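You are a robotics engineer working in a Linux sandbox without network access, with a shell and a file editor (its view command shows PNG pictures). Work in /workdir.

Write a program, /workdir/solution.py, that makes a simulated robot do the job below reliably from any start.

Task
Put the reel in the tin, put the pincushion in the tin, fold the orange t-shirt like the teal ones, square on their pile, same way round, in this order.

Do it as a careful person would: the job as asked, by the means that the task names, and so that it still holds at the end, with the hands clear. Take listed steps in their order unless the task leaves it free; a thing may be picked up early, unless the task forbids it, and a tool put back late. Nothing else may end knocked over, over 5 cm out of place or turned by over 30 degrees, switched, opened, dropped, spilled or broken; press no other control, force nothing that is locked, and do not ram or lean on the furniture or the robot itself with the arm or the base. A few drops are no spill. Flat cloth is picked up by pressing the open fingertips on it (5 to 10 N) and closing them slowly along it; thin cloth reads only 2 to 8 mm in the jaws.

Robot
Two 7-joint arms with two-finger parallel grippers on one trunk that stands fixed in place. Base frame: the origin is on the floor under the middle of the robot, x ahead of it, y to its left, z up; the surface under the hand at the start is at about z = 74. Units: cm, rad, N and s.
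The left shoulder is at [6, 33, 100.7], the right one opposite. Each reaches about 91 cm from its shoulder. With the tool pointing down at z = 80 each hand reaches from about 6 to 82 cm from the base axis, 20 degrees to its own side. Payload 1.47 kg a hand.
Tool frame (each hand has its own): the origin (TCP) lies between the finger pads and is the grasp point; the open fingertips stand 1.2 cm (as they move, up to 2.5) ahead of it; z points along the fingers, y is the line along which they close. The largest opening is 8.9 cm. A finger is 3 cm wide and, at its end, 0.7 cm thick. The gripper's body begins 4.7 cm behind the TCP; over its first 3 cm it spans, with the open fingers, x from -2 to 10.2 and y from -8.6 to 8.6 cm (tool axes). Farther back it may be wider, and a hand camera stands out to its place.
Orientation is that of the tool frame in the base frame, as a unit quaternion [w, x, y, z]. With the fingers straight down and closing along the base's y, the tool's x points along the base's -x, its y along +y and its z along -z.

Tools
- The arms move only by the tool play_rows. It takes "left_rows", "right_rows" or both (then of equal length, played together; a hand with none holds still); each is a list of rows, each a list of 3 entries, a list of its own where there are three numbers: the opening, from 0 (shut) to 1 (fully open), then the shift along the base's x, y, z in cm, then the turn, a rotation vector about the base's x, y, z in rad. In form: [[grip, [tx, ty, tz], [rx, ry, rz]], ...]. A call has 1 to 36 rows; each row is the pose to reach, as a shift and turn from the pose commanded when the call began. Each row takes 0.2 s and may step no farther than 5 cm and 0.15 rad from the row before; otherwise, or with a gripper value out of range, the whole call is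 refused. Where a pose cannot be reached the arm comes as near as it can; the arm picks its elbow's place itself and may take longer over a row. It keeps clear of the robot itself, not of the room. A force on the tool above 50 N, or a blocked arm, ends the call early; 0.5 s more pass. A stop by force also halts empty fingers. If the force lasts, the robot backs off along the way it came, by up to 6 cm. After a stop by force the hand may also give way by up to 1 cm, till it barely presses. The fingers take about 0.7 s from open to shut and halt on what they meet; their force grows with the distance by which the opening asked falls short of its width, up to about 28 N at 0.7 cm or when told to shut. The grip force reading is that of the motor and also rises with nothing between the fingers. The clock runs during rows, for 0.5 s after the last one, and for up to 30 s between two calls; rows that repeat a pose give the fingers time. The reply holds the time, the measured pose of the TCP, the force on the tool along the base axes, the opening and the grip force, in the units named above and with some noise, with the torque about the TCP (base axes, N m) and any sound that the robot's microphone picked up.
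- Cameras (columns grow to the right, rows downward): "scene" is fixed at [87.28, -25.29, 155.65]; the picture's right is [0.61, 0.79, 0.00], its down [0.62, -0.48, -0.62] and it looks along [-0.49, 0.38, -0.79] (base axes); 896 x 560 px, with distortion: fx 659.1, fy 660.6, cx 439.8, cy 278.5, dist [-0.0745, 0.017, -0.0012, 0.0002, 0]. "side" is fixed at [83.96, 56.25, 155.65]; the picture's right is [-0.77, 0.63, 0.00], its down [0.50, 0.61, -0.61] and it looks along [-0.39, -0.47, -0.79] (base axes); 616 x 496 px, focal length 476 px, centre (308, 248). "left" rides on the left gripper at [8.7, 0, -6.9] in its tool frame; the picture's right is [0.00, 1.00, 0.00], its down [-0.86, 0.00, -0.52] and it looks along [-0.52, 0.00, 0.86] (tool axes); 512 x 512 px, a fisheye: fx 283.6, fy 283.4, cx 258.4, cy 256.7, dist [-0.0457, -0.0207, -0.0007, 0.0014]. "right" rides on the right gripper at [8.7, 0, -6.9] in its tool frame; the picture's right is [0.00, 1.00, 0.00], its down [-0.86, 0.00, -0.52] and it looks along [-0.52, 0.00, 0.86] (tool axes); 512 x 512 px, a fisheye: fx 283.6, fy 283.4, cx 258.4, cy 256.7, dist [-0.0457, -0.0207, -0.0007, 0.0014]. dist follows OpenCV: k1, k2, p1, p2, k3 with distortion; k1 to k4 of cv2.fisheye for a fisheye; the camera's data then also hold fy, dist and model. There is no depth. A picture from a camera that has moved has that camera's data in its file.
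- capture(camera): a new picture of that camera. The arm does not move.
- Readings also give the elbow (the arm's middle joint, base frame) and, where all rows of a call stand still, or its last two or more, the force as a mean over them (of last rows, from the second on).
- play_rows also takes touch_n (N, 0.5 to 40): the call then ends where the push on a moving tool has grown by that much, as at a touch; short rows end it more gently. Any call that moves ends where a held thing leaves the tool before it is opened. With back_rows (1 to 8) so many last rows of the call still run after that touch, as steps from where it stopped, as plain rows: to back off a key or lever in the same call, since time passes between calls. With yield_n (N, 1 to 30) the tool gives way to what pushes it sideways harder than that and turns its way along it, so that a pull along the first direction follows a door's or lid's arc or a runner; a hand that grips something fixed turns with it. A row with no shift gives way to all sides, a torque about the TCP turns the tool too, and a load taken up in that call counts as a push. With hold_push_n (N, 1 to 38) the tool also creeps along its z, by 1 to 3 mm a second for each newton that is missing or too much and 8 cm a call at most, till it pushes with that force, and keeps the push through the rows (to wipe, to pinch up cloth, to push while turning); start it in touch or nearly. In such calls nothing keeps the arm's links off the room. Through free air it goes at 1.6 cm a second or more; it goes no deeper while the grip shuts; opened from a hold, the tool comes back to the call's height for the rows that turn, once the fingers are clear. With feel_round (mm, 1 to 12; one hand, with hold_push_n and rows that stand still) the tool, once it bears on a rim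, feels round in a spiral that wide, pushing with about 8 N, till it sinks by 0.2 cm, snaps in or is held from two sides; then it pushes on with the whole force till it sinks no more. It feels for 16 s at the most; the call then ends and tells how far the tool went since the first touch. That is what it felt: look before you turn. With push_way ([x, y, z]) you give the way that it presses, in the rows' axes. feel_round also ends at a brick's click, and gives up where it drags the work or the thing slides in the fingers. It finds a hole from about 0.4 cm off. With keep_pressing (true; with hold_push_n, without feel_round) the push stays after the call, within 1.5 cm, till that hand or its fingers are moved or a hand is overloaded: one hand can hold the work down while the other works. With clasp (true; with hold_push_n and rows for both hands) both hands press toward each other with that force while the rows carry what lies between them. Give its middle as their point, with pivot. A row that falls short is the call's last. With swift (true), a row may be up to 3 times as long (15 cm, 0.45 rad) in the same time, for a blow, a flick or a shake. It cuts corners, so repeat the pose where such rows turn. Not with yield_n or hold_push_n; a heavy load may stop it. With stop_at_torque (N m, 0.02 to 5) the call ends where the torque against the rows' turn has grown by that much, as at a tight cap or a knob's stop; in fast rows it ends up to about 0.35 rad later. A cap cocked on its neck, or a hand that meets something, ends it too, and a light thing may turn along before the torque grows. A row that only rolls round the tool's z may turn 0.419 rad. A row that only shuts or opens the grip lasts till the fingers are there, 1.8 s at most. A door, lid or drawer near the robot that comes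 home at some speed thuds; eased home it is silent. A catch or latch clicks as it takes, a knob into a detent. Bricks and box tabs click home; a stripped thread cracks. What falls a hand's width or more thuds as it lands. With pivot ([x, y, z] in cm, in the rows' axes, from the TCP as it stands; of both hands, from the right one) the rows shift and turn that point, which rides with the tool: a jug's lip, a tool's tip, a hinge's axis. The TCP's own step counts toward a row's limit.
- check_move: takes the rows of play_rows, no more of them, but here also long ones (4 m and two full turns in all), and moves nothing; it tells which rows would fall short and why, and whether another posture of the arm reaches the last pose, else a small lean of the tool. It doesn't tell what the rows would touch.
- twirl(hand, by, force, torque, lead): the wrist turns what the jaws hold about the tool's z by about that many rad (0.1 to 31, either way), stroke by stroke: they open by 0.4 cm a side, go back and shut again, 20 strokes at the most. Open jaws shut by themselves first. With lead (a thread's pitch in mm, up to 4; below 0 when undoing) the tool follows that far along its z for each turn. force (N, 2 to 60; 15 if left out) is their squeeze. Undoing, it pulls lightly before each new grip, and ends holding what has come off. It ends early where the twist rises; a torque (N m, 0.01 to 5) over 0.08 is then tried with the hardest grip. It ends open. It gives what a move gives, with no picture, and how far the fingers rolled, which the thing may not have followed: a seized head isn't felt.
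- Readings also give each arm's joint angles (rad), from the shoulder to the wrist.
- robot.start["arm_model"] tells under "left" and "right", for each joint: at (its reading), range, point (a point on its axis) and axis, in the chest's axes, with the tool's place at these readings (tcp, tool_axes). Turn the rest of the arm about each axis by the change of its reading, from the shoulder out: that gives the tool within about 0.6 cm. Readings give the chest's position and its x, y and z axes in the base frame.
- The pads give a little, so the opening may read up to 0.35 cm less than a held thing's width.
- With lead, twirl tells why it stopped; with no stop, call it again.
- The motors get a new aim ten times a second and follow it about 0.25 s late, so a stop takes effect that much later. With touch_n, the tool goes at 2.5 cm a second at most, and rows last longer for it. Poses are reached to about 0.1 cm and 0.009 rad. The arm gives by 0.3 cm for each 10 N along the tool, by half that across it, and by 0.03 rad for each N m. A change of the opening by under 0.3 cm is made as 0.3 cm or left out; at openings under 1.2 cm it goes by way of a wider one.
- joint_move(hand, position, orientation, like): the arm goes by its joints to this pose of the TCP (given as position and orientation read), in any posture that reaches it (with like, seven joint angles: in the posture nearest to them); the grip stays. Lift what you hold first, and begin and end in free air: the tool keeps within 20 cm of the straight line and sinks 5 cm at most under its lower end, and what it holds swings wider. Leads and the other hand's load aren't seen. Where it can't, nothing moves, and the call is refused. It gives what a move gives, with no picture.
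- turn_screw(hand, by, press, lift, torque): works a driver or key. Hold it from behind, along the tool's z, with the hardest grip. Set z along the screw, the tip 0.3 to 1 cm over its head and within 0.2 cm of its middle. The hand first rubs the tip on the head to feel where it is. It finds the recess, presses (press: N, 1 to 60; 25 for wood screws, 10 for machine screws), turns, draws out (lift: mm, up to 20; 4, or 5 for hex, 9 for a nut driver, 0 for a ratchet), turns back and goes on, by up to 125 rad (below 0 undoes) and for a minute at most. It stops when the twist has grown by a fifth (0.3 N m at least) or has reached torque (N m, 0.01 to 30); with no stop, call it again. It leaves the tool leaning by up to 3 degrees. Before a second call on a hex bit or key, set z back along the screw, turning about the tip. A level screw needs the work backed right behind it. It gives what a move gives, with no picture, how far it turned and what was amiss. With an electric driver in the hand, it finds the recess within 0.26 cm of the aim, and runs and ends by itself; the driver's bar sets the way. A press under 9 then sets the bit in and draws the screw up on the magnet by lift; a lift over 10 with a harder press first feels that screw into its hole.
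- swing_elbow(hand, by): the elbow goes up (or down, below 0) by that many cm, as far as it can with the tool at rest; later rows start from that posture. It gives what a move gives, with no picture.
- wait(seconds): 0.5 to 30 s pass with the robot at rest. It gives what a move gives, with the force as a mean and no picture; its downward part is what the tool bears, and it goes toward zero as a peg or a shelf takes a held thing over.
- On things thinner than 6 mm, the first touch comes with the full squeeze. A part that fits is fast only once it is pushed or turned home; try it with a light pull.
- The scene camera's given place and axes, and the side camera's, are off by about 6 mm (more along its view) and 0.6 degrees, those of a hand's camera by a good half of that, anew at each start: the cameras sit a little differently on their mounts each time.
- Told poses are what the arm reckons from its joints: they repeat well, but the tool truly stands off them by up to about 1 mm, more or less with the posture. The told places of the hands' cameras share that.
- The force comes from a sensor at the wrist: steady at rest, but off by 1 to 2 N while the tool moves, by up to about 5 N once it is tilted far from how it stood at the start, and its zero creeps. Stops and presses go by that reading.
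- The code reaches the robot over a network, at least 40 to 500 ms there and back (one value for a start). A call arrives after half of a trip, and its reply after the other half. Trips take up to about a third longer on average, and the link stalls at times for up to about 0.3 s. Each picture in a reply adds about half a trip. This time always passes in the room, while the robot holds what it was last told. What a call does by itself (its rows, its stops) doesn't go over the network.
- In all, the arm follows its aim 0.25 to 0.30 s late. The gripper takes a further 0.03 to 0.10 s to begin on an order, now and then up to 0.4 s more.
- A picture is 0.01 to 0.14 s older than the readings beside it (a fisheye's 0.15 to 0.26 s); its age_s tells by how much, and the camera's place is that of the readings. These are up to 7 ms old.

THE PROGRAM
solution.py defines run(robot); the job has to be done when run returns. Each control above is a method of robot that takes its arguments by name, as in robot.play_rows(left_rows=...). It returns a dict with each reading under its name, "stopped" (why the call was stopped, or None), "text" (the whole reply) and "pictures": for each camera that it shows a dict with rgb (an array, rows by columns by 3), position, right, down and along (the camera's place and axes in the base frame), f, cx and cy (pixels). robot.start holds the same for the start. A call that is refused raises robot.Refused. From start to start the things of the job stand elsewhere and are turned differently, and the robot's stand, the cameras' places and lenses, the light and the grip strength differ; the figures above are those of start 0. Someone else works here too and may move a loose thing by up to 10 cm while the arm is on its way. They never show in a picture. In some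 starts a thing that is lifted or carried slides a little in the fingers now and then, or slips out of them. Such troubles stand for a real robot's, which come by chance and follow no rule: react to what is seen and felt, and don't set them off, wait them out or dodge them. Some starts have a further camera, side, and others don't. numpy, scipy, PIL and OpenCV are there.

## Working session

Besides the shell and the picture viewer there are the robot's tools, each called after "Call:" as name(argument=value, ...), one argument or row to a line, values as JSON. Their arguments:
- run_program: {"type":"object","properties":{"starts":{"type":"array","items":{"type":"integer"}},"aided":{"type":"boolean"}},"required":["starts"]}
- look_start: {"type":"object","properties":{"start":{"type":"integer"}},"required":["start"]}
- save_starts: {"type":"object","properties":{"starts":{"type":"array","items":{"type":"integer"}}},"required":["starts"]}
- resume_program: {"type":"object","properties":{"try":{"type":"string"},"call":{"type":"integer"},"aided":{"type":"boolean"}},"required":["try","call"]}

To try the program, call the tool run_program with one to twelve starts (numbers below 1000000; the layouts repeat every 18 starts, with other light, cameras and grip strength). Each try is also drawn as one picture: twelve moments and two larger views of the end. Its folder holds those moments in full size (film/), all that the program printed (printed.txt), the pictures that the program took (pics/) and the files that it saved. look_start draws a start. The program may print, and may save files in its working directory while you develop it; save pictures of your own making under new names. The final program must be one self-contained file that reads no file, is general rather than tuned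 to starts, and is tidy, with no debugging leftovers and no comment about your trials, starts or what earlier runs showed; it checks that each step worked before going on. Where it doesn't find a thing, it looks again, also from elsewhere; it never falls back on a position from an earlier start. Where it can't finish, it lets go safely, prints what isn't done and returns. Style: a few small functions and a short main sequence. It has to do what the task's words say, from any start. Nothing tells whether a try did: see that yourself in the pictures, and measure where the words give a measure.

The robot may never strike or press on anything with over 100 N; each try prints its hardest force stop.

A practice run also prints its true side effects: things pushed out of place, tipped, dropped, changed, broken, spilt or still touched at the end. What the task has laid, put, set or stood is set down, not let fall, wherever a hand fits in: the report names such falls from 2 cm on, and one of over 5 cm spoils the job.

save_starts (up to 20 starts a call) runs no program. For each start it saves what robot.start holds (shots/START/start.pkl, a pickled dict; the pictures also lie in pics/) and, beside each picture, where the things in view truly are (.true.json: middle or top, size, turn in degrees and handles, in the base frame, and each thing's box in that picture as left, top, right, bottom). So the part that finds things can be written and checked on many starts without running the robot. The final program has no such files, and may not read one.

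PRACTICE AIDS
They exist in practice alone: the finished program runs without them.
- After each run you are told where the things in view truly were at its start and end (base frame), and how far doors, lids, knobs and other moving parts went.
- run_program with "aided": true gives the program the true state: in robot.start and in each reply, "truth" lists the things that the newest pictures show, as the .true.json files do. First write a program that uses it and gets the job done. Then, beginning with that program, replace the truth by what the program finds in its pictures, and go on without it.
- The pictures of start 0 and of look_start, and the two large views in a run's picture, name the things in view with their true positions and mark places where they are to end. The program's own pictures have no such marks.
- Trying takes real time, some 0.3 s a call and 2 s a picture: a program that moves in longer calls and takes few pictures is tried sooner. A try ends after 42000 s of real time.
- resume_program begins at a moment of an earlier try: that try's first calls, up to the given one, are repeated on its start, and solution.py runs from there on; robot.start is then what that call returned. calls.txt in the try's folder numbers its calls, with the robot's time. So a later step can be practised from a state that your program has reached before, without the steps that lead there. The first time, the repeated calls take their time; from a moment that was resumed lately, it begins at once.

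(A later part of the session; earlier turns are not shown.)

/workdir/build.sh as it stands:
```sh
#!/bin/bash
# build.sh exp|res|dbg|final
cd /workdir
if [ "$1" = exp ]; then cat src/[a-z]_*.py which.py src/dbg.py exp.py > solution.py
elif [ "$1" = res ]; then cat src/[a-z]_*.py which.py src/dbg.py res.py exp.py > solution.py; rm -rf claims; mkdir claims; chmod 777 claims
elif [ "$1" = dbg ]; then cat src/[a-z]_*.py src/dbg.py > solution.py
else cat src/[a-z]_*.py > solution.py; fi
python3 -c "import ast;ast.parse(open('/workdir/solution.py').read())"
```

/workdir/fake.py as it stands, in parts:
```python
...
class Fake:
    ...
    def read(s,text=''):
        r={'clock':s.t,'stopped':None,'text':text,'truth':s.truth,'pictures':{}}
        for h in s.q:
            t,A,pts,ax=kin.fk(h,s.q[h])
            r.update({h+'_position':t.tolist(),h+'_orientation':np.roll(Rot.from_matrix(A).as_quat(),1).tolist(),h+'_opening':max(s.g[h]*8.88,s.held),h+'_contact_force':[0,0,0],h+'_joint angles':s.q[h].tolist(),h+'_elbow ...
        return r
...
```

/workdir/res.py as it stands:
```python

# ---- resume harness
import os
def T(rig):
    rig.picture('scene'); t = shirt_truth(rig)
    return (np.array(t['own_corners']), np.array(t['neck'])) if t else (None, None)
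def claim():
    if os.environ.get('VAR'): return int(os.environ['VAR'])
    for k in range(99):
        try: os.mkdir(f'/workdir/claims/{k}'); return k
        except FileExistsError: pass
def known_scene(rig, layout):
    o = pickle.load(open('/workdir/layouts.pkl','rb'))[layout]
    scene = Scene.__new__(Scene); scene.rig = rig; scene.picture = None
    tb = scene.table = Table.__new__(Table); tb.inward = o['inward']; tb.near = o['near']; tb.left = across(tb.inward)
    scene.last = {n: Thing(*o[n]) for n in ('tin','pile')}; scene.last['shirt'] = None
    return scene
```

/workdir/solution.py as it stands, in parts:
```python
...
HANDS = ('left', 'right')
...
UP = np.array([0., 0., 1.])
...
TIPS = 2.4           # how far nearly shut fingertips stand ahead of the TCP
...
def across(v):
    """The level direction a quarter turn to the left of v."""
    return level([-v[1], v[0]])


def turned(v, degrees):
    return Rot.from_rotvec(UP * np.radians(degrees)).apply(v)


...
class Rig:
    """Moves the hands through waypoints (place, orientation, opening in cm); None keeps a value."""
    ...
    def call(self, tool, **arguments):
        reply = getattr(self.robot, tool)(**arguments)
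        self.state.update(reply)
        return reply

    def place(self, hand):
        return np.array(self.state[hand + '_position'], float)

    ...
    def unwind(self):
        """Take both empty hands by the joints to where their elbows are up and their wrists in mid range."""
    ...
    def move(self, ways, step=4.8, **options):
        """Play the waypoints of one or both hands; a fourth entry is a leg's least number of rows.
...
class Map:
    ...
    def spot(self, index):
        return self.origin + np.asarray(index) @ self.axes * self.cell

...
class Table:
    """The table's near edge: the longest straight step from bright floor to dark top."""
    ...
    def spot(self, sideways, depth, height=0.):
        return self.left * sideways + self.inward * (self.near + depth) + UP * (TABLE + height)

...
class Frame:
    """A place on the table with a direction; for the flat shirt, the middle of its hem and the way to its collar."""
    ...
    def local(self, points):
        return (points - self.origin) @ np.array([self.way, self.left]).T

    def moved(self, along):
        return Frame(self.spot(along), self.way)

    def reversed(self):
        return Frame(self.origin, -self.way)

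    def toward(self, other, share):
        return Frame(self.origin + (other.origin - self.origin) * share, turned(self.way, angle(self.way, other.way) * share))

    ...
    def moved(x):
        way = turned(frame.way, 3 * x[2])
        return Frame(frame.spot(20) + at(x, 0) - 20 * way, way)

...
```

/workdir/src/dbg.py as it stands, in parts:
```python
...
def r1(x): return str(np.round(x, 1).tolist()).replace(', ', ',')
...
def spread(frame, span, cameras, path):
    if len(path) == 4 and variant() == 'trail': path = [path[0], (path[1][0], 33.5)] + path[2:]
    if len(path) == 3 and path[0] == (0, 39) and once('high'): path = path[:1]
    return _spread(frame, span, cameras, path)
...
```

```bash
cd /workdir && cp exp.py old/exp015.py && cp src/dbg.py old/dbg026.py && cp old/dbg025.py src/dbg.py && cat > exp.py <<'E'

import os
def claim():
    if os.environ.get('VAR'): return int(os.environ['VAR'])
    for k in range(99):
        try: os.mkdir(f'/workdir/claims/{k}'); return k
        except FileExistsError: pass

def run(robot):
    rig = Rig(robot); k = claim(); rig.unwind()
    tb = Table.__new__(Table); tb.inward = turned([1, 0, 0], -43.5); tb.near = 51.8; tb.left = across(tb.inward)
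    swing, depth = [('', 23), ('R', 23), ('LR', 23), ('L', 23), ('r', 23), ('lr', 23), ('', 26), ('R', 26), ('lr', 26), ('out', 23), ('', 21), ('lr', 21)][k % 12]
    now, lane = Frame(tb.spot(7.4, 46), -tb.inward), Frame(tb.spot(38.4, depth), -tb.left)
    like = {'left': [.6, 1.1, .3, 1.1, -.9, .4, .8], 'right': [.1, .1, -.5, 2.4, .1, .6, .1]}
    out = []
    for height in (46, 39):
        hem = Frame(tb.spot(7, 15), tb.inward)
        for hand in HANDS:
            p, turn, _ = spread(hem, 27, dict.fromkeys(HANDS, hem.way), [(0, 12)])[hand][0]
            rig.call('joint_move', hand=hand, position=p.tolist(), orientation=np.roll(turn.as_quat(), 1).tolist(), like=like[hand])
        for hand in HANDS:
            if hand[0].upper() in swing: rig.call('swing_elbow', hand=hand, by=10)
        lifted, start = now.moved(43).reversed(), lane.moved(2 + 39).reversed()
        ways = {h: [] for h in HANDS}
        for frame in (lifted.toward(start, share) for share in np.linspace(0, 1, 4)):
            for hand, way in spread(frame, 26.4, dict.fromkeys(HANDS, frame.way), [(0, 46)]).items(): ways[hand] += way
        rig.move(ways, step=4.6)
        for hand in HANDS:
            if swing.islower() and hand[0] in swing or swing == 'out' and hand == 'right': rig.call('swing_elbow', hand=hand, by=10)
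        if swing == 'out': rig.call('swing_elbow', hand='right', by=-1)
        rig.move(spread(start, 26.4, dict.fromkeys(HANDS, start.way), [(0, height)]))
        before = [r1(rig.state[h + '_elbow']) for h in HANDS]
        rig.move(spread(start, 26.4, dict.fromkeys(HANDS, start.way), [(-a, height) for a in range(1, 17)]))
        got = 39 - start.local(rig.place('left') + TIPS * rig.turn('left').apply(UP))[0]
        out.append(f'h{height}: pull {got:.1f} elbows {before}')
        rig.move(spread(start, 26.4, dict.fromkeys(HANDS, start.way), [(20, 40)]))
        rig.unwind()
    print(repr(swing), depth, *out)
    raise RuntimeError('experiment')
E
./build.sh exp; rm -rf claims; mkdir claims; chmod 777 claims; mkdir -p /tmp/e1 && cd /tmp/e1 && VAR=5 python3 -c "
import sys;sys.path.insert(0,'/workdir')
from fake import Fake
G={};exec(open('/workdir/solution.py').read(),G)
try: G['run'](Fake(4))
except RuntimeError: pass"; cd /workdir; grep -h -B1 "^M grip" runs/01[6-9]_start*/log.txt runs/02[346]_start*/log.txt | grep -A1 "lay_by_hem" | grep "^M grip" | python3 -c "
import sys,re
v=[(l.split()[2],*map(float,re.findall(r'[\d.]+',l.split('[')[1]))) for l in sys.stdin];print(len(v),sorted(min(x[1:]) for x in v)[:25])"; grep -h "^M grip" runs/01[89]_start*/log.txt runs/02[346]_start*/log.txt | python3 -c "
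import sys,re
v=[(l.split()[2],*map(float,re.findall(r'[\d.]+',l.split('[')[1]))) for l in sys.stdin];print(len(v),sorted(min(x[1:]) for x in v)[:25], sum(x[0]=='False' for x in v))"
```

```text
92 [0.07, 0.16, 0.19, 0.2, 0.2, 0.2, 0.2, 0.2, 0.2, 0.2, 0.2, 0.2, 0.2, 0.2, 0.2, 0.21, 0.21, 0.23, 0.23, 0.23, 0.23, 0.23, 0.23, 0.23, 0.23]
375 [0.07, 0.14, 0.16, 0.16, 0.16, 0.16, 0.16, 0.16, 0.18, 0.18, 0.18, 0.19, 0.19, 0.19, 0.19, 0.2, 0.2, 0.2, 0.2, 0.2, 0.2, 0.2, 0.2, 0.2, 0.2] 3Traceback (most recent call last):
  File "<string>", line 5, in <module>
    try: G['run'](Fake(4))
         ~~~~~~~~^^^^^^^^^
  File "<string>", line 1706, in run
  File "<string>", line 1669, in _unw
  File "<string>", line 1661, in clock
KeyError: 'rig'
```

Call:
run_program(
  starts=[4,22,40,58,76,94,112,130,148,166,184,202],
  aided=true,
)

```text
start 4: the program crashed; ended at 0 s after 0 calls; force stops 0; side effects: none; picture: runs/027_start4/film.png
truly, at the start (base frame, cm): reel middle [71.8, -35.7, 75.5], turned 11.0 degrees; mending tin top [74.6, -16.7, 74.4], turned -87.0 degrees; pincushion middle [41.1, -47.3, 75.6], turned 77.0 degrees; orange t-shirt middle [57.5, -54.3, 76.6], its own corners (two of the hem, then the upper outer ends) [[58.1, -56.2, 74.1], [60.6, -50.0, 74.1], [62.1, -46.0, 74.5], [55.6, -64.1, 74.1]], the middle of its top edge [66.7, -47.4, 74.1], 24% lying open; folded teal t-shirt middle [46.5, -79.6, 77.1], turned -160.0 degrees; folded teal t-shirt middle [46.4, -80.4, 75.0], turned -162.0 degrees; tin middle [74.6, -16.7, 75.7], turned -87.0 degrees
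truly, at the end (base frame, cm): reel middle [71.8, -35.7, 75.5], turned 11.0 degrees; mending tin top [74.6, -16.7, 74.4], turned -87.0 degrees; pincushion middle [41.1, -47.3, 75.6], turned 77.0 degrees; orange t-shirt middle [57.5, -54.3, 76.6], its own corners (two of the hem, then the upper outer ends) [[58.1, -56.2, 74.1], [60.6, -50.0, 74.1], [62.1, -46.0, 74.5], [55.6, -64.1, 74.1]], the middle of its top edge [66.7, -47.4, 74.1], 24% lying open; folded teal t-shirt middle [46.5, -79.6, 77.1], turned -160.0 degrees; folded teal t-shirt middle [46.4, -80.4, 75.0], turned -162.0 degrees; tin middle [74.6, -16.7, 75.7], turned -87.0 degrees
Traceback (most recent call last):
  File "solution.py", line 1706, in run
    rig = Rig(robot); k = claim(); rig.unwind()
                                   ~~~~~~~~~~^^
  File "solution.py", line 1669, in _unw
    def _unw(self): log('M unwind', clock()); _unwind(self); log('M unwound', clock(), [r1(self.state[h + '_joint angles']) for h in HANDS])
                                    ~~~~~^^
  File "solution.py", line 1661, in clock
    def clock(): return 't%.0f' % S['rig'].state['clock']
                                  ~^^^^^^^
KeyError: 'rig'

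start 22: the program crashed; ended at 0 s after 0 calls; force stops 0; side effects: none; picture: runs/027_start22/film.png
truly, at the start (base frame, cm): reel middle [71.8, -35.7, 75.5], turned 11.0 degrees; mending tin top [74.6, -16.7, 74.4], turned -87.0 degrees; pincushion middle [41.1, -47.3, 75.6], turned 77.0 degrees; orange t-shirt middle [57.5, -54.3, 76.6], its own corners (two of the hem, then the upper outer ends) [[58.1, -56.2, 74.1], [60.6, -50.0, 74.1], [62.1, -46.0, 74.5], [55.6, -64.1, 74.1]], the middle of its top edge [66.7, -47.4, 74.1], 24% lying open; tin middle [74.6, -16.7, 75.7], turned -87.0 degrees
truly, at the end (base frame, cm): reel middle [71.8, -35.7, 75.5], turned 11.0 degrees; mending tin top [74.6, -16.7, 74.4], turned -87.0 degrees; pincushion middle [41.1, -47.3, 75.6], turned 77.0 degrees; orange t-shirt middle [57.5, -54.3, 76.6], its own corners (two of the hem, then the upper outer ends) [[58.1, -56.2, 74.1], [60.6, -50.0, 74.1], [62.1, -46.0, 74.5], [55.6, -64.1, 74.1]], the middle of its top edge [66.7, -47.4, 74.1], 24% lying open; tin middle [74.6, -16.7, 75.7], turned -87.0 degrees
Traceback (most recent call last):
  File "solution.py", line 1706, in run
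    rig = Rig(robot); k = claim(); rig.unwind()
                                   ~~~~~~~~~~^^
  File "solution.py", line 1669, in _unw
    def _unw(self): log('M unwind', clock()); _unwind(self); log('M unwound', clock(), [r1(self.state[h + '_joint angles']) for h in HANDS])
                                    ~~~~~^^
  File "solution.py", line 1661, in clock
    def clock(): return 't%.0f' % S['rig'].state['clock']
                                  ~^^^^^^^
KeyError: 'rig'

start 40: the program crashed; ended at 0 s after 0 calls; force stops 0; side effects: none; picture: runs/027_start40/film.png
truly, at the start (base frame, cm): reel middle [71.8, -35.7, 75.5], turned 11.0 degrees; mending tin top [74.6, -16.7, 74.4], turned -87.0 degrees; pincushion middle [41.1, -47.3, 75.6], turned 77.0 degrees; orange t-shirt middle [57.5, -54.3, 76.6], its own corners (two of the hem, then the upper outer ends) [[58.1, -56.2, 74.1], [60.6, -50.0, 74.1], [62.1, -46.0, 74.5], [55.6, -64.1, 74.1]], the middle of its top edge [66.7, -47.4, 74.1], 24% lying open; tin middle [74.6, -16.7, 75.7], turned -87.0 degrees
truly, at the end (base frame, cm): reel middle [71.8, -35.7, 75.5], turned 11.0 degrees; mending tin top [74.6, -16.7, 74.4], turned -87.0 degrees; pincushion middle [41.1, -47.3, 75.6], turned 77.0 degrees; orange t-shirt middle [57.5, -54.3, 76.6], its own corners (two of the hem, then the upper outer ends) [[58.1, -56.2, 74.1], [60.6, -50.0, 74.1], [62.1, -46.0, 74.5], [55.6, -64.1, 74.1]], the middle of its top edge [66.7, -47.4, 74.1], 24% lying open; tin middle [74.6, -16.7, 75.7], turned -87.0 degrees
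Traceback (most recent call last):
  File "solution.py", line 1706, in run
    rig = Rig(robot); k = claim(); rig.unwind()
                                   ~~~~~~~~~~^^
  File "solution.py", line 1669, in _unw
    def _unw(self): log('M unwind', clock()); _unwind(self); log('M unwound', clock(), [r1(self.state[h + '_joint angles']) for h in HANDS])
                                    ~~~~~^^
  File "solution.py", line 1661, in clock
    def clock(): return 't%.0f' % S['rig'].state['clock']
                                  ~^^^^^^^
KeyError: 'rig'

start 58: the program crashed; ended at 0 s after 0 calls; force stops 0; side effects: none; picture: runs/027_start58/film.png
truly, at the start (base frame, cm): reel middle [71.8, -35.7, 75.5], turned 11.0 degrees; mending tin top [74.6, -16.7, 74.4], turned -87.0 degrees; pincushion middle [41.1, -47.3, 75.6], turned 77.0 degrees; orange t-shirt middle [57.5, -54.3, 76.6], its own corners (two of the hem, then the upper outer ends) [[58.1, -56.2, 74.1], [60.6, -50.0, 74.1], [62.1, -46.0, 74.5], [55.6, -64.1, 74.1]], the middle of its top edge [66.7, -47.4, 74.1], 24% lying open; tin middle [74.6, -16.7, 75.7], turned -87.0 degrees
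truly, at the end (base frame, cm): reel middle [71.8, -35.7, 75.5], turned 11.0 degrees; mending tin top [74.6, -16.7, 74.4], turned -87.0 degrees; pincushion middle [41.1, -47.3, 75.6], turned 77.0 degrees; orange t-shirt middle [57.5, -54.3, 76.6], its own corners (two of the hem, then the upper outer ends) [[58.1, -56.2, 74.1], [60.6, -50.0, 74.1], [62.1, -46.0, 74.5], [55.6, -64.1, 74.1]], the middle of its top edge [66.7, -47.4, 74.1], 24% lying open; tin middle [74.6, -16.7, 75.7], turned -87.0 degrees
Traceback (most recent call last):
  File "solution.py", line 1706, in run
    rig = Rig(robot); k = claim(); rig.unwind()
                                   ~~~~~~~~~~^^
  File "solution.py", line 1669, in _unw
    def _unw(self): log('M unwind', clock()); _unwind(self); log('M unwound', clock(), [r1(self.state[h + '_joint angles']) for h in HANDS])
                                    ~~~~~^^
  File "solution.py", line 1661, in clock
    def clock(): return 't%.0f' % S['rig'].state['clock']
                                  ~^^^^^^^
KeyError: 'rig'

start 76: the program crashed; ended at 0 s after 0 calls; force stops 0; side effects: none; picture: runs/027_start76/film.png
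truly, at the start (base frame, cm): reel middle [71.8, -35.7, 75.5], turned 11.0 degrees; mending tin top [74.6, -16.7, 74.4], turned -87.0 degrees; pincushion middle [41.1, -47.3, 75.6], turned 77.0 degrees; orange t-shirt middle [57.5, -54.3, 76.6], its own corners (two of the hem, then the upper outer ends) [[58.1, -56.2, 74.1], [60.6, -50.0, 74.1], [62.1, -46.0, 74.5], [55.6, -64.1, 74.1]], the middle of its top edge [66.7, -47.4, 74.1], 24% lying open; tin middle [74.6, -16.7, 75.7], turned -87.0 degrees; folded teal t-shirt middle [46.5, -79.6, 77.1], turned -160.0 degrees
truly, at the end (base frame, cm): reel middle [71.8, -35.7, 75.5], turned 11.0 degrees; mending tin top [74.6, -16.7, 74.4], turned -87.0 degrees; pincushion middle [41.1, -47.3, 75.6], turned 77.0 degrees; orange t-shirt middle [57.5, -54.3, 76.6], its own corners (two of the hem, then the upper outer ends) [[58.1, -56.2, 74.1], [60.6, -50.0, 74.1], [62.1, -46.0, 74.5], [55.6, -64.1, 74.1]], the middle of its top edge [66.7, -47.4, 74.1], 24% lying open; tin middle [74.6, -16.7, 75.7], turned -87.0 degrees; folded teal t-shirt middle [46.5, -79.6, 77.1], turned -160.0 degrees
Traceback (most recent call last):
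  File "solution.py", line 1706, in run
    rig = Rig(robot); k = claim(); rig.unwind()
                                   ~~~~~~~~~~^^
  File "solution.py", line 1669, in _unw
    def _unw(self): log('M unwind', clock()); _unwind(self); log('M unwound', clock(), [r1(self.state[h + '_joint angles']) for h in HANDS])
                                    ~~~~~^^
  File "solution.py", line 1661, in clock
    def clock(): return 't%.0f' % S['rig'].state['clock']
                                  ~^^^^^^^
KeyError: 'rig'

start 94: the program crashed; ended at 0 s after 0 calls; force stops 0; side effects: none; picture: runs/027_start94/film.png
truly, at the start (base frame, cm): reel middle [71.8, -35.7, 75.5], turned 11.0 degrees; mending tin top [74.6, -16.7, 74.4], turned -87.0 degrees; pincushion middle [41.1, -47.3, 75.6], turned 77.0 degrees; orange t-shirt middle [57.5, -54.3, 76.6], its own corners (two of the hem, then the upper outer ends) [[58.1, -56.2, 74.1], [60.6, -50.0, 74.1], [62.1, -46.0, 74.5], [55.6, -64.1, 74.1]], the middle of its top edge [66.7, -47.4, 74.1], 24% lying open; folded teal t-shirt middle [46.5, -79.6, 77.1], turned -160.0 degrees; folded teal t-shirt middle [46.4, -80.4, 75.0], turned -162.0 degrees; tin middle [74.6, -16.7, 75.7], turned -87.0 degrees
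truly, at the end (base frame, cm): reel middle [71.8, -35.7, 75.5], turned 11.0 degrees; mending tin top [74.6, -16.7, 74.4], turned -87.0 degrees; pincushion middle [41.1, -47.3, 75.6], turned 77.0 degrees; orange t-shirt middle [57.5, -54.3, 76.6], its own corners (two of the hem, then the upper outer ends) [[58.1, -56.2, 74.1], [60.6, -50.0, 74.1], [62.1, -46.0, 74.5], [55.6, -64.1, 74.1]], the middle of its top edge [66.7, -47.4, 74.1], 24% lying open; folded teal t-shirt middle [46.5, -79.6, 77.1], turned -160.0 degrees; folded teal t-shirt middle [46.4, -80.4, 75.0], turned -162.0 degrees; tin middle [74.6, -16.7, 75.7], turned -87.0 degrees
Traceback (most recent call last):
  File "solution.py", line 1706, in run
    rig = Rig(robot); k = claim(); rig.unwind()
                                   ~~~~~~~~~~^^
  File "solution.py", line 1669, in _unw
    def _unw(self): log('M unwind', clock()); _unwind(self); log('M unwound', clock(), [r1(self.state[h + '_joint angles']) for h in HANDS])
                                    ~~~~~^^
  File "solution.py", line 1661, in clock
    def clock(): return 't%.0f' % S['rig'].state['clock']
                                  ~^^^^^^^
KeyError: 'rig'

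start 112: the program crashed; ended at 0 s after 0 calls; force stops 0; side effects: none; picture: runs/027_start112/film.png
truly, at the start (base frame, cm): reel middle [71.8, -35.7, 75.5], turned 11.0 degrees; mending tin top [74.6, -16.7, 74.4], turned -87.0 degrees; pincushion middle [41.1, -47.3, 75.6], turned 77.0 degrees; orange t-shirt middle [57.5, -54.3, 76.6], its own corners (two of the hem, then the upper outer ends) [[58.1, -56.2, 74.1], [60.6, -50.0, 74.1], [62.1, -46.0, 74.5], [55.6, -64.1, 74.1]], the middle of its top edge [66.7, -47.4, 74.1], 24% lying open; tin middle [74.6, -16.7, 75.7], turned -87.0 degrees; folded teal t-shirt middle [46.5, -79.6, 77.1], turned -160.0 degrees
truly, at the end (base frame, cm): reel middle [71.8, -35.7, 75.5], turned 11.0 degrees; mending tin top [74.6, -16.7, 74.4], turned -87.0 degrees; pincushion middle [41.1, -47.3, 75.6], turned 77.0 degrees; orange t-shirt middle [57.5, -54.3, 76.6], its own corners (two of the hem, then the upper outer ends) [[58.1, -56.2, 74.1], [60.6, -50.0, 74.1], [62.1, -46.0, 74.5], [55.6, -64.1, 74.1]], the middle of its top edge [66.7, -47.4, 74.1], 24% lying open; tin middle [74.6, -16.7, 75.7], turned -87.0 degrees; folded teal t-shirt middle [46.5, -79.6, 77.1], turned -160.0 degrees
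Traceback (most recent call last):
  File "solution.py", line 1706, in run
    rig = Rig(robot); k = claim(); rig.unwind()
                                   ~~~~~~~~~~^^
  File "solution.py", line 1669, in _unw
    def _unw(self): log('M unwind', clock()); _unwind(self); log('M unwound', clock(), [r1(self.state[h + '_joint angles']) for h in HANDS])
                                    ~~~~~^^
  File "solution.py", line 1661, in clock
    def clock(): return 't%.0f' % S['rig'].state['clock']
                                  ~^^^^^^^
KeyError: 'rig'

start 130: the program crashed; ended at 0 s after 0 calls; force stops 0; side effects: none; picture: runs/027_start130/film.png
truly, at the start (base frame, cm): reel middle [71.8, -35.7, 75.5], turned 11.0 degrees; mending tin top [74.6, -16.7, 74.4], turned -87.0 degrees; pincushion middle [41.1, -47.3, 75.6], turned 77.0 degrees; orange t-shirt middle [57.5, -54.3, 76.6], its own corners (two of the hem, then the upper outer ends) [[58.1, -56.2, 74.1], [60.6, -50.0, 74.1], [62.1, -46.0, 74.5], [55.6, -64.1, 74.1]], the middle of its top edge [66.7, -47.4, 74.1], 24% lying open; tin middle [74.6, -16.7, 75.7], turned -87.0 degrees; folded teal t-shirt middle [46.5, -79.6, 77.1], turned -160.0 degrees; folded teal t-shirt middle [46.4, -80.4, 75.0], turned -162.0 degrees
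truly, at the end (base frame, cm): reel middle [71.8, -35.7, 75.5], turned 11.0 degrees; mending tin top [74.6, -16.7, 74.4], turned -87.0 degrees; pincushion middle [41.1, -47.3, 75.6], turned 77.0 degrees; orange t-shirt middle [57.5, -54.3, 76.6], its own corners (two of the hem, then the upper outer ends) [[58.1, -56.2, 74.1], [60.6, -50.0, 74.1], [62.1, -46.0, 74.5], [55.6, -64.1, 74.1]], the middle of its top edge [66.7, -47.4, 74.1], 24% lying open; tin middle [74.6, -16.7, 75.7], turned -87.0 degrees; folded teal t-shirt middle [46.5, -79.6, 77.1], turned -160.0 degrees; folded teal t-shirt middle [46.4, -80.4, 75.0], turned -162.0 degrees
Traceback (most recent call last):
  File "solution.py", line 1706, in run
    rig = Rig(robot); k = claim(); rig.unwind()
                                   ~~~~~~~~~~^^
  File "solution.py", line 1669, in _unw
    def _unw(self): log('M unwind', clock()); _unwind(self); log('M unwound', clock(), [r1(self.state[h + '_joint angles']) for h in HANDS])
                                    ~~~~~^^
  File "solution.py", line 1661, in clock
    def clock(): return 't%.0f' % S['rig'].state['clock']
                                  ~^^^^^^^
KeyError: 'rig'

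start 148: the program crashed; ended at 0 s after 0 calls; force stops 0; side effects: none; picture: runs/027_start148/film.png
truly, at the start (base frame, cm): reel middle [71.8, -35.7, 75.5], turned 11.0 degrees; mending tin top [74.6, -16.7, 74.4], turned -87.0 degrees; pincushion middle [41.1, -47.3, 75.6], turned 77.0 degrees; orange t-shirt middle [57.5, -54.3, 76.6], its own corners (two of the hem, then the upper outer ends) [[58.1, -56.2, 74.1], [60.6, -50.0, 74.1], [62.1, -46.0, 74.5], [55.6, -64.1, 74.1]], the middle of its top edge [66.7, -47.4, 74.1], 24% lying open; tin middle [74.6, -16.7, 75.7], turned -87.0 degrees; folded teal t-shirt middle [46.5, -79.6, 77.1], turned -160.0 degrees
truly, at the end (base frame, cm): reel middle [71.8, -35.7, 75.5], turned 11.0 degrees; mending tin top [74.6, -16.7, 74.4], turned -87.0 degrees; pincushion middle [41.1, -47.3, 75.6], turned 77.0 degrees; orange t-shirt middle [57.5, -54.3, 76.6], its own corners (two of the hem, then the upper outer ends) [[58.1, -56.2, 74.1], [60.6, -50.0, 74.1], [62.1, -46.0, 74.5], [55.6, -64.1, 74.1]], the middle of its top edge [66.7, -47.4, 74.1], 24% lying open; tin middle [74.6, -16.7, 75.7], turned -87.0 degrees; folded teal t-shirt middle [46.5, -79.6, 77.1], turned -160.0 degrees
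Traceback (most recent call last):
  File "solution.py", line 1706, in run
    rig = Rig(robot); k = claim(); rig.unwind()
                                   ~~~~~~~~~~^^
  File "solution.py", line 1669, in _unw
    def _unw(self): log('M unwind', clock()); _unwind(self); log('M unwound', clock(), [r1(self.state[h + '_joint angles']) for h in HANDS])
                                    ~~~~~^^
  File "solution.py", line 1661, in clock
    def clock(): return 't%.0f' % S['rig'].state['clock']
                                  ~^^^^^^^
KeyError: 'rig'

start 166: the program crashed; ended at 0 s after 0 calls; force stops 0; side effects: none; picture: runs/027_start166/film.png
truly, at the start (base frame, cm): reel middle [71.8, -35.7, 75.5], turned 11.0 degrees; mending tin top [74.6, -16.7, 74.4], turned -87.0 degrees; pincushion middle [41.1, -47.3, 75.6], turned 77.0 degrees; orange t-shirt middle [57.5, -54.3, 76.6], its own corners (two of the hem, then the upper outer ends) [[58.1, -56.2, 74.1], [60.6, -50.0, 74.1], [62.1, -46.0, 74.5], [55.6, -64.1, 74.1]], the middle of its top edge [66.7, -47.4, 74.1], 24% lying open; tin middle [74.6, -16.7, 75.7], turned -87.0 degrees; folded teal t-shirt middle [46.5, -79.6, 77.1], turned -160.0 degrees; folded teal t-shirt middle [46.4, -80.4, 75.0], turned -162.0 degrees
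truly, at the end (base frame, cm): reel middle [71.8, -35.7, 75.5], turned 11.0 degrees; mending tin top [74.6, -16.7, 74.4], turned -87.0 degrees; pincushion middle [41.1, -47.3, 75.6], turned 77.0 degrees; orange t-shirt middle [57.5, -54.3, 76.6], its own corners (two of the hem, then the upper outer ends) [[58.1, -56.2, 74.1], [60.6, -50.0, 74.1], [62.1, -46.0, 74.5], [55.6, -64.1, 74.1]], the middle of its top edge [66.7, -47.4, 74.1], 24% lying open; tin middle [74.6, -16.7, 75.7], turned -87.0 degrees; folded teal t-shirt middle [46.5, -79.6, 77.1], turned -160.0 degrees; folded teal t-shirt middle [46.4, -80.4, 75.0], turned -162.0 degrees
Traceback (most recent call last):
  File "solution.py", line 1706, in run
    rig = Rig(robot); k = claim(); rig.unwind()
                                   ~~~~~~~~~~^^
  File "solution.py", line 1669, in _unw
    def _unw(self): log('M unwind', clock()); _unwind(self); log('M unwound', clock(), [r1(self.state[h + '_joint angles']) for h in HANDS])
                                    ~~~~~^^
  File "solution.py", line 1661, in clock
    def clock(): return 't%.0f' % S['rig'].state['clock']
                                  ~^^^^^^^
KeyError: 'rig'

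start 184: the program crashed; ended at 0 s after 0 calls; force stops 0; side effects: none; picture: runs/027_start184/film.png
truly, at the start (base frame, cm): reel middle [71.8, -35.7, 75.5], turned 11.0 degrees; mending tin top [74.6, -16.7, 74.4], turned -87.0 degrees; pincushion middle [41.1, -47.3, 75.6], turned 77.0 degrees; orange t-shirt middle [57.5, -54.3, 76.6], its own corners (two of the hem, then the upper outer ends) [[58.1, -56.2, 74.1], [60.6, -50.0, 74.1], [62.1, -46.0, 74.5], [55.6, -64.1, 74.1]], the middle of its top edge [66.7, -47.4, 74.1], 24% lying open; folded teal t-shirt middle [46.5, -79.6, 77.1], turned -160.0 degrees; folded teal t-shirt middle [46.4, -80.4, 75.0], turned -162.0 degrees; tin middle [74.6, -16.7, 75.7], turned -87.0 degrees
truly, at the end (base frame, cm): reel middle [71.8, -35.7, 75.5], turned 11.0 degrees; mending tin top [74.6, -16.7, 74.4], turned -87.0 degrees; pincushion middle [41.1, -47.3, 75.6], turned 77.0 degrees; orange t-shirt middle [57.5, -54.3, 76.6], its own corners (two of the hem, then the upper outer ends) [[58.1, -56.2, 74.1], [60.6, -50.0, 74.1], [62.1, -46.0, 74.5], [55.6, -64.1, 74.1]], the middle of its top edge [66.7, -47.4, 74.1], 24% lying open; folded teal t-shirt middle [46.5, -79.6, 77.1], turned -160.0 degrees; folded teal t-shirt middle [46.4, -80.4, 75.0], turned -162.0 degrees; tin middle [74.6, -16.7, 75.7], turned -87.0 degrees
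Traceback (most recent call last):
  File "solution.py", line 1706, in run
    rig = Rig(robot); k = claim(); rig.unwind()
                                   ~~~~~~~~~~^^
  File "solution.py", line 1669, in _unw
    def _unw(self): log('M unwind', clock()); _unwind(self); log('M unwound', clock(), [r1(self.state[h + '_joint angles']) for h in HANDS])
                                    ~~~~~^^
  File "solution.py", line 1661, in clock
    def clock(): return 't%.0f' % S['rig'].state['clock']
                                  ~^^^^^^^
KeyError: 'rig'

start 202: the program crashed; ended at 0 s after 0 calls; force stops 0; side effects: none; picture: runs/027_start202/film.png
truly, at the start (base frame, cm): reel middle [71.7, -35.8, 75.5], turned 11.0 degrees; mending tin top [74.5, -16.7, 74.4], turned -87.0 degrees; pincushion middle [41.1, -47.3, 75.6], turned 77.0 degrees; orange t-shirt middle [57.5, -54.4, 76.6], its own corners (two of the hem, then the upper outer ends) [[58.0, -56.2, 74.1], [60.6, -50.0, 74.1], [62.1, -46.1, 74.5], [55.6, -64.1, 74.1]], the middle of its top edge [66.6, -47.4, 74.1], 24% lying open; folded teal t-shirt middle [46.5, -79.6, 77.1], turned -160.0 degrees; folded teal t-shirt middle [46.4, -80.4, 75.0], turned -162.0 degrees
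truly, at the end (base frame, cm): reel middle [71.7, -35.8, 75.5], turned 11.0 degrees; mending tin top [74.5, -16.7, 74.4], turned -87.0 degrees; pincushion middle [41.1, -47.3, 75.6], turned 77.0 degrees; orange t-shirt middle [57.5, -54.4, 76.6], its own corners (two of the hem, then the upper outer ends) [[58.0, -56.2, 74.1], [60.6, -50.0, 74.1], [62.1, -46.1, 74.5], [55.6, -64.1, 74.1]], the middle of its top edge [66.6, -47.4, 74.1], 24% lying open; folded teal t-shirt middle [46.5, -79.6, 77.1], turned -160.0 degrees; folded teal t-shirt middle [46.4, -80.4, 75.0], turned -162.0 degrees
Traceback (most recent call last):
  File "solution.py", line 1706, in run
    rig = Rig(robot); k = claim(); rig.unwind()
                                   ~~~~~~~~~~^^
  File "solution.py", line 1669, in _unw
    def _unw(self): log('M unwind', clock()); _unwind(self); log('M unwound', clock(), [r1(self.state[h + '_joint angles']) for h in HANDS])
                                    ~~~~~^^
  File "solution.py", line 1661, in clock
    def clock(): return 't%.0f' % S['rig'].state['clock']
                                  ~^^^^^^^
KeyError: 'rig'
```

```bash
cd /workdir && ls && cat build.sh && wc -l src/*.py && cat exp.py
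```

```text
build.sh
cam.py
claims
col.py
dry.py
dryres.py
exp.py
fake.py
fin.py
flats.py
h1.py
h2.py
h3.py
h4.py
h5.py
kin.py
lay.py
layouts.pkl
layouts.py
lib0.py
lib1.py
log.txt
mont.py
old
ortho.py
pics
post.py
res.py
runs
seq.py
seq2.py
seq3.py
shots
solution.py
src
st2.py
stage.py
start0
t.py
t2.py
t25.py
t26.py
t27.py
t28.py
t29.py
t3.py
t30.py
t31.py
t32.py
t33.py
tcr.py
tf.py
tf2.py
tf3.py
tf4.py
tneck.py
tr.py
tr2.py
ttab.py
tv.py
twb.py
twb2.py
twb3.py
twb4.py
v76.py
view
which.py
#!/bin/bash
# build.sh exp|res|dbg|final
cd /workdir
if [ "$1" = exp ]; then cat src/[a-z]_*.py which.py src/dbg.py exp.py > solution.py
elif [ "$1" = res ]; then cat src/[a-z]_*.py which.py src/dbg.py res.py exp.py > solution.py; rm -rf claims; mkdir claims; chmod 777 claims
elif [ "$1" = dbg ]; then cat src/[a-z]_*.py src/dbg.py > solution.py
else cat src/[a-z]_*.py > solution.py; fi
python3 -c "import ast;ast.parse(open('/workdir/solution.py').read())"
  347 src/a_motion.py
  210 src/b_vision.py
  167 src/c_tin.py
  275 src/d_shape.py
   91 src/dbg.py
  287 src/e_air.py
  173 src/f_fold.py
   72 src/g_pile.py
   72 src/z_main.py
 1694 total

import os
def claim():
    if os.environ.get('VAR'): return int(os.environ['VAR'])
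    for k in range(99):
        try: os.mkdir(f'/workdir/claims/{k}'); return k
        except FileExistsError: pass

def run(robot):
    rig = Rig(robot); k = claim(); rig.unwind()
    tb = Table.__new__(Table); tb.inward = turned([1, 0, 0], -43.5); tb.near = 51.8; tb.left = across(tb.inward)
    swing, depth = [('', 23), ('R', 23), ('LR', 23), ('L', 23), ('r', 23), ('lr', 23), ('', 26), ('R', 26), ('lr', 26), ('out', 23), ('', 21), ('lr', 21)][k % 12]
    now, lane = Frame(tb.spot(7.4, 46), -tb.inward), Frame(tb.spot(38.4, depth), -tb.left)
    like = {'left': [.6, 1.1, .3, 1.1, -.9, .4, .8], 'right': [.1, .1, -.5, 2.4, .1, .6, .1]}
    out = []
    for height in (46, 39):
        hem = Frame(tb.spot(7, 15), tb.inward)
        for hand in HANDS:
            p, turn, _ = spread(hem, 27, dict.fromkeys(HANDS, hem.way), [(0, 12)])[hand][0]
            rig.call('joint_move', hand=hand, position=p.tolist(), orientation=np.roll(turn.as_quat(), 1).tolist(), like=like[hand])
        for hand in HANDS:
            if hand[0].upper() in swing: rig.call('swing_elbow', hand=hand, by=10)
        lifted, start = now.moved(43).reversed(), lane.moved(2 + 39).reversed()
        ways = {h: [] for h in HANDS}
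        for frame in (lifted.toward(start, share) for share in np.linspace(0, 1, 4)):
            for hand, way in spread(frame, 26.4, dict.fromkeys(HANDS, frame.way), [(0, 46)]).items(): ways[hand] += way
        rig.move(ways, step=4.6)
        for hand in HANDS:
            if swing.islower() and hand[0] in swing or swing == 'out' and hand == 'right': rig.call('swing_elbow', hand=hand, by=10)
        if swing == 'out': rig.call('swing_elbow', hand='right', by=-1)
        rig.move(spread(start, 26.4, dict.fromkeys(HANDS, start.way), [(0, height)]))
        before = [r1(rig.state[h + '_elbow']) for h in HANDS]
        rig.move(spread(start, 26.4, dict.fromkeys(HANDS, start.way), [(-a, height) for a in range(1, 17)]))
        got = 39 - start.local(rig.place('left') + TIPS * rig.turn('left').apply(UP))[0]
        out.append(f'h{height}: pull {got:.1f} elbows {before}')
        rig.move(spread(start, 26.4, dict.fromkeys(HANDS, start.way), [(20, 40)]))
        rig.unwind()
    print(repr(swing), depth, *out)
    raise RuntimeError('experiment')
```

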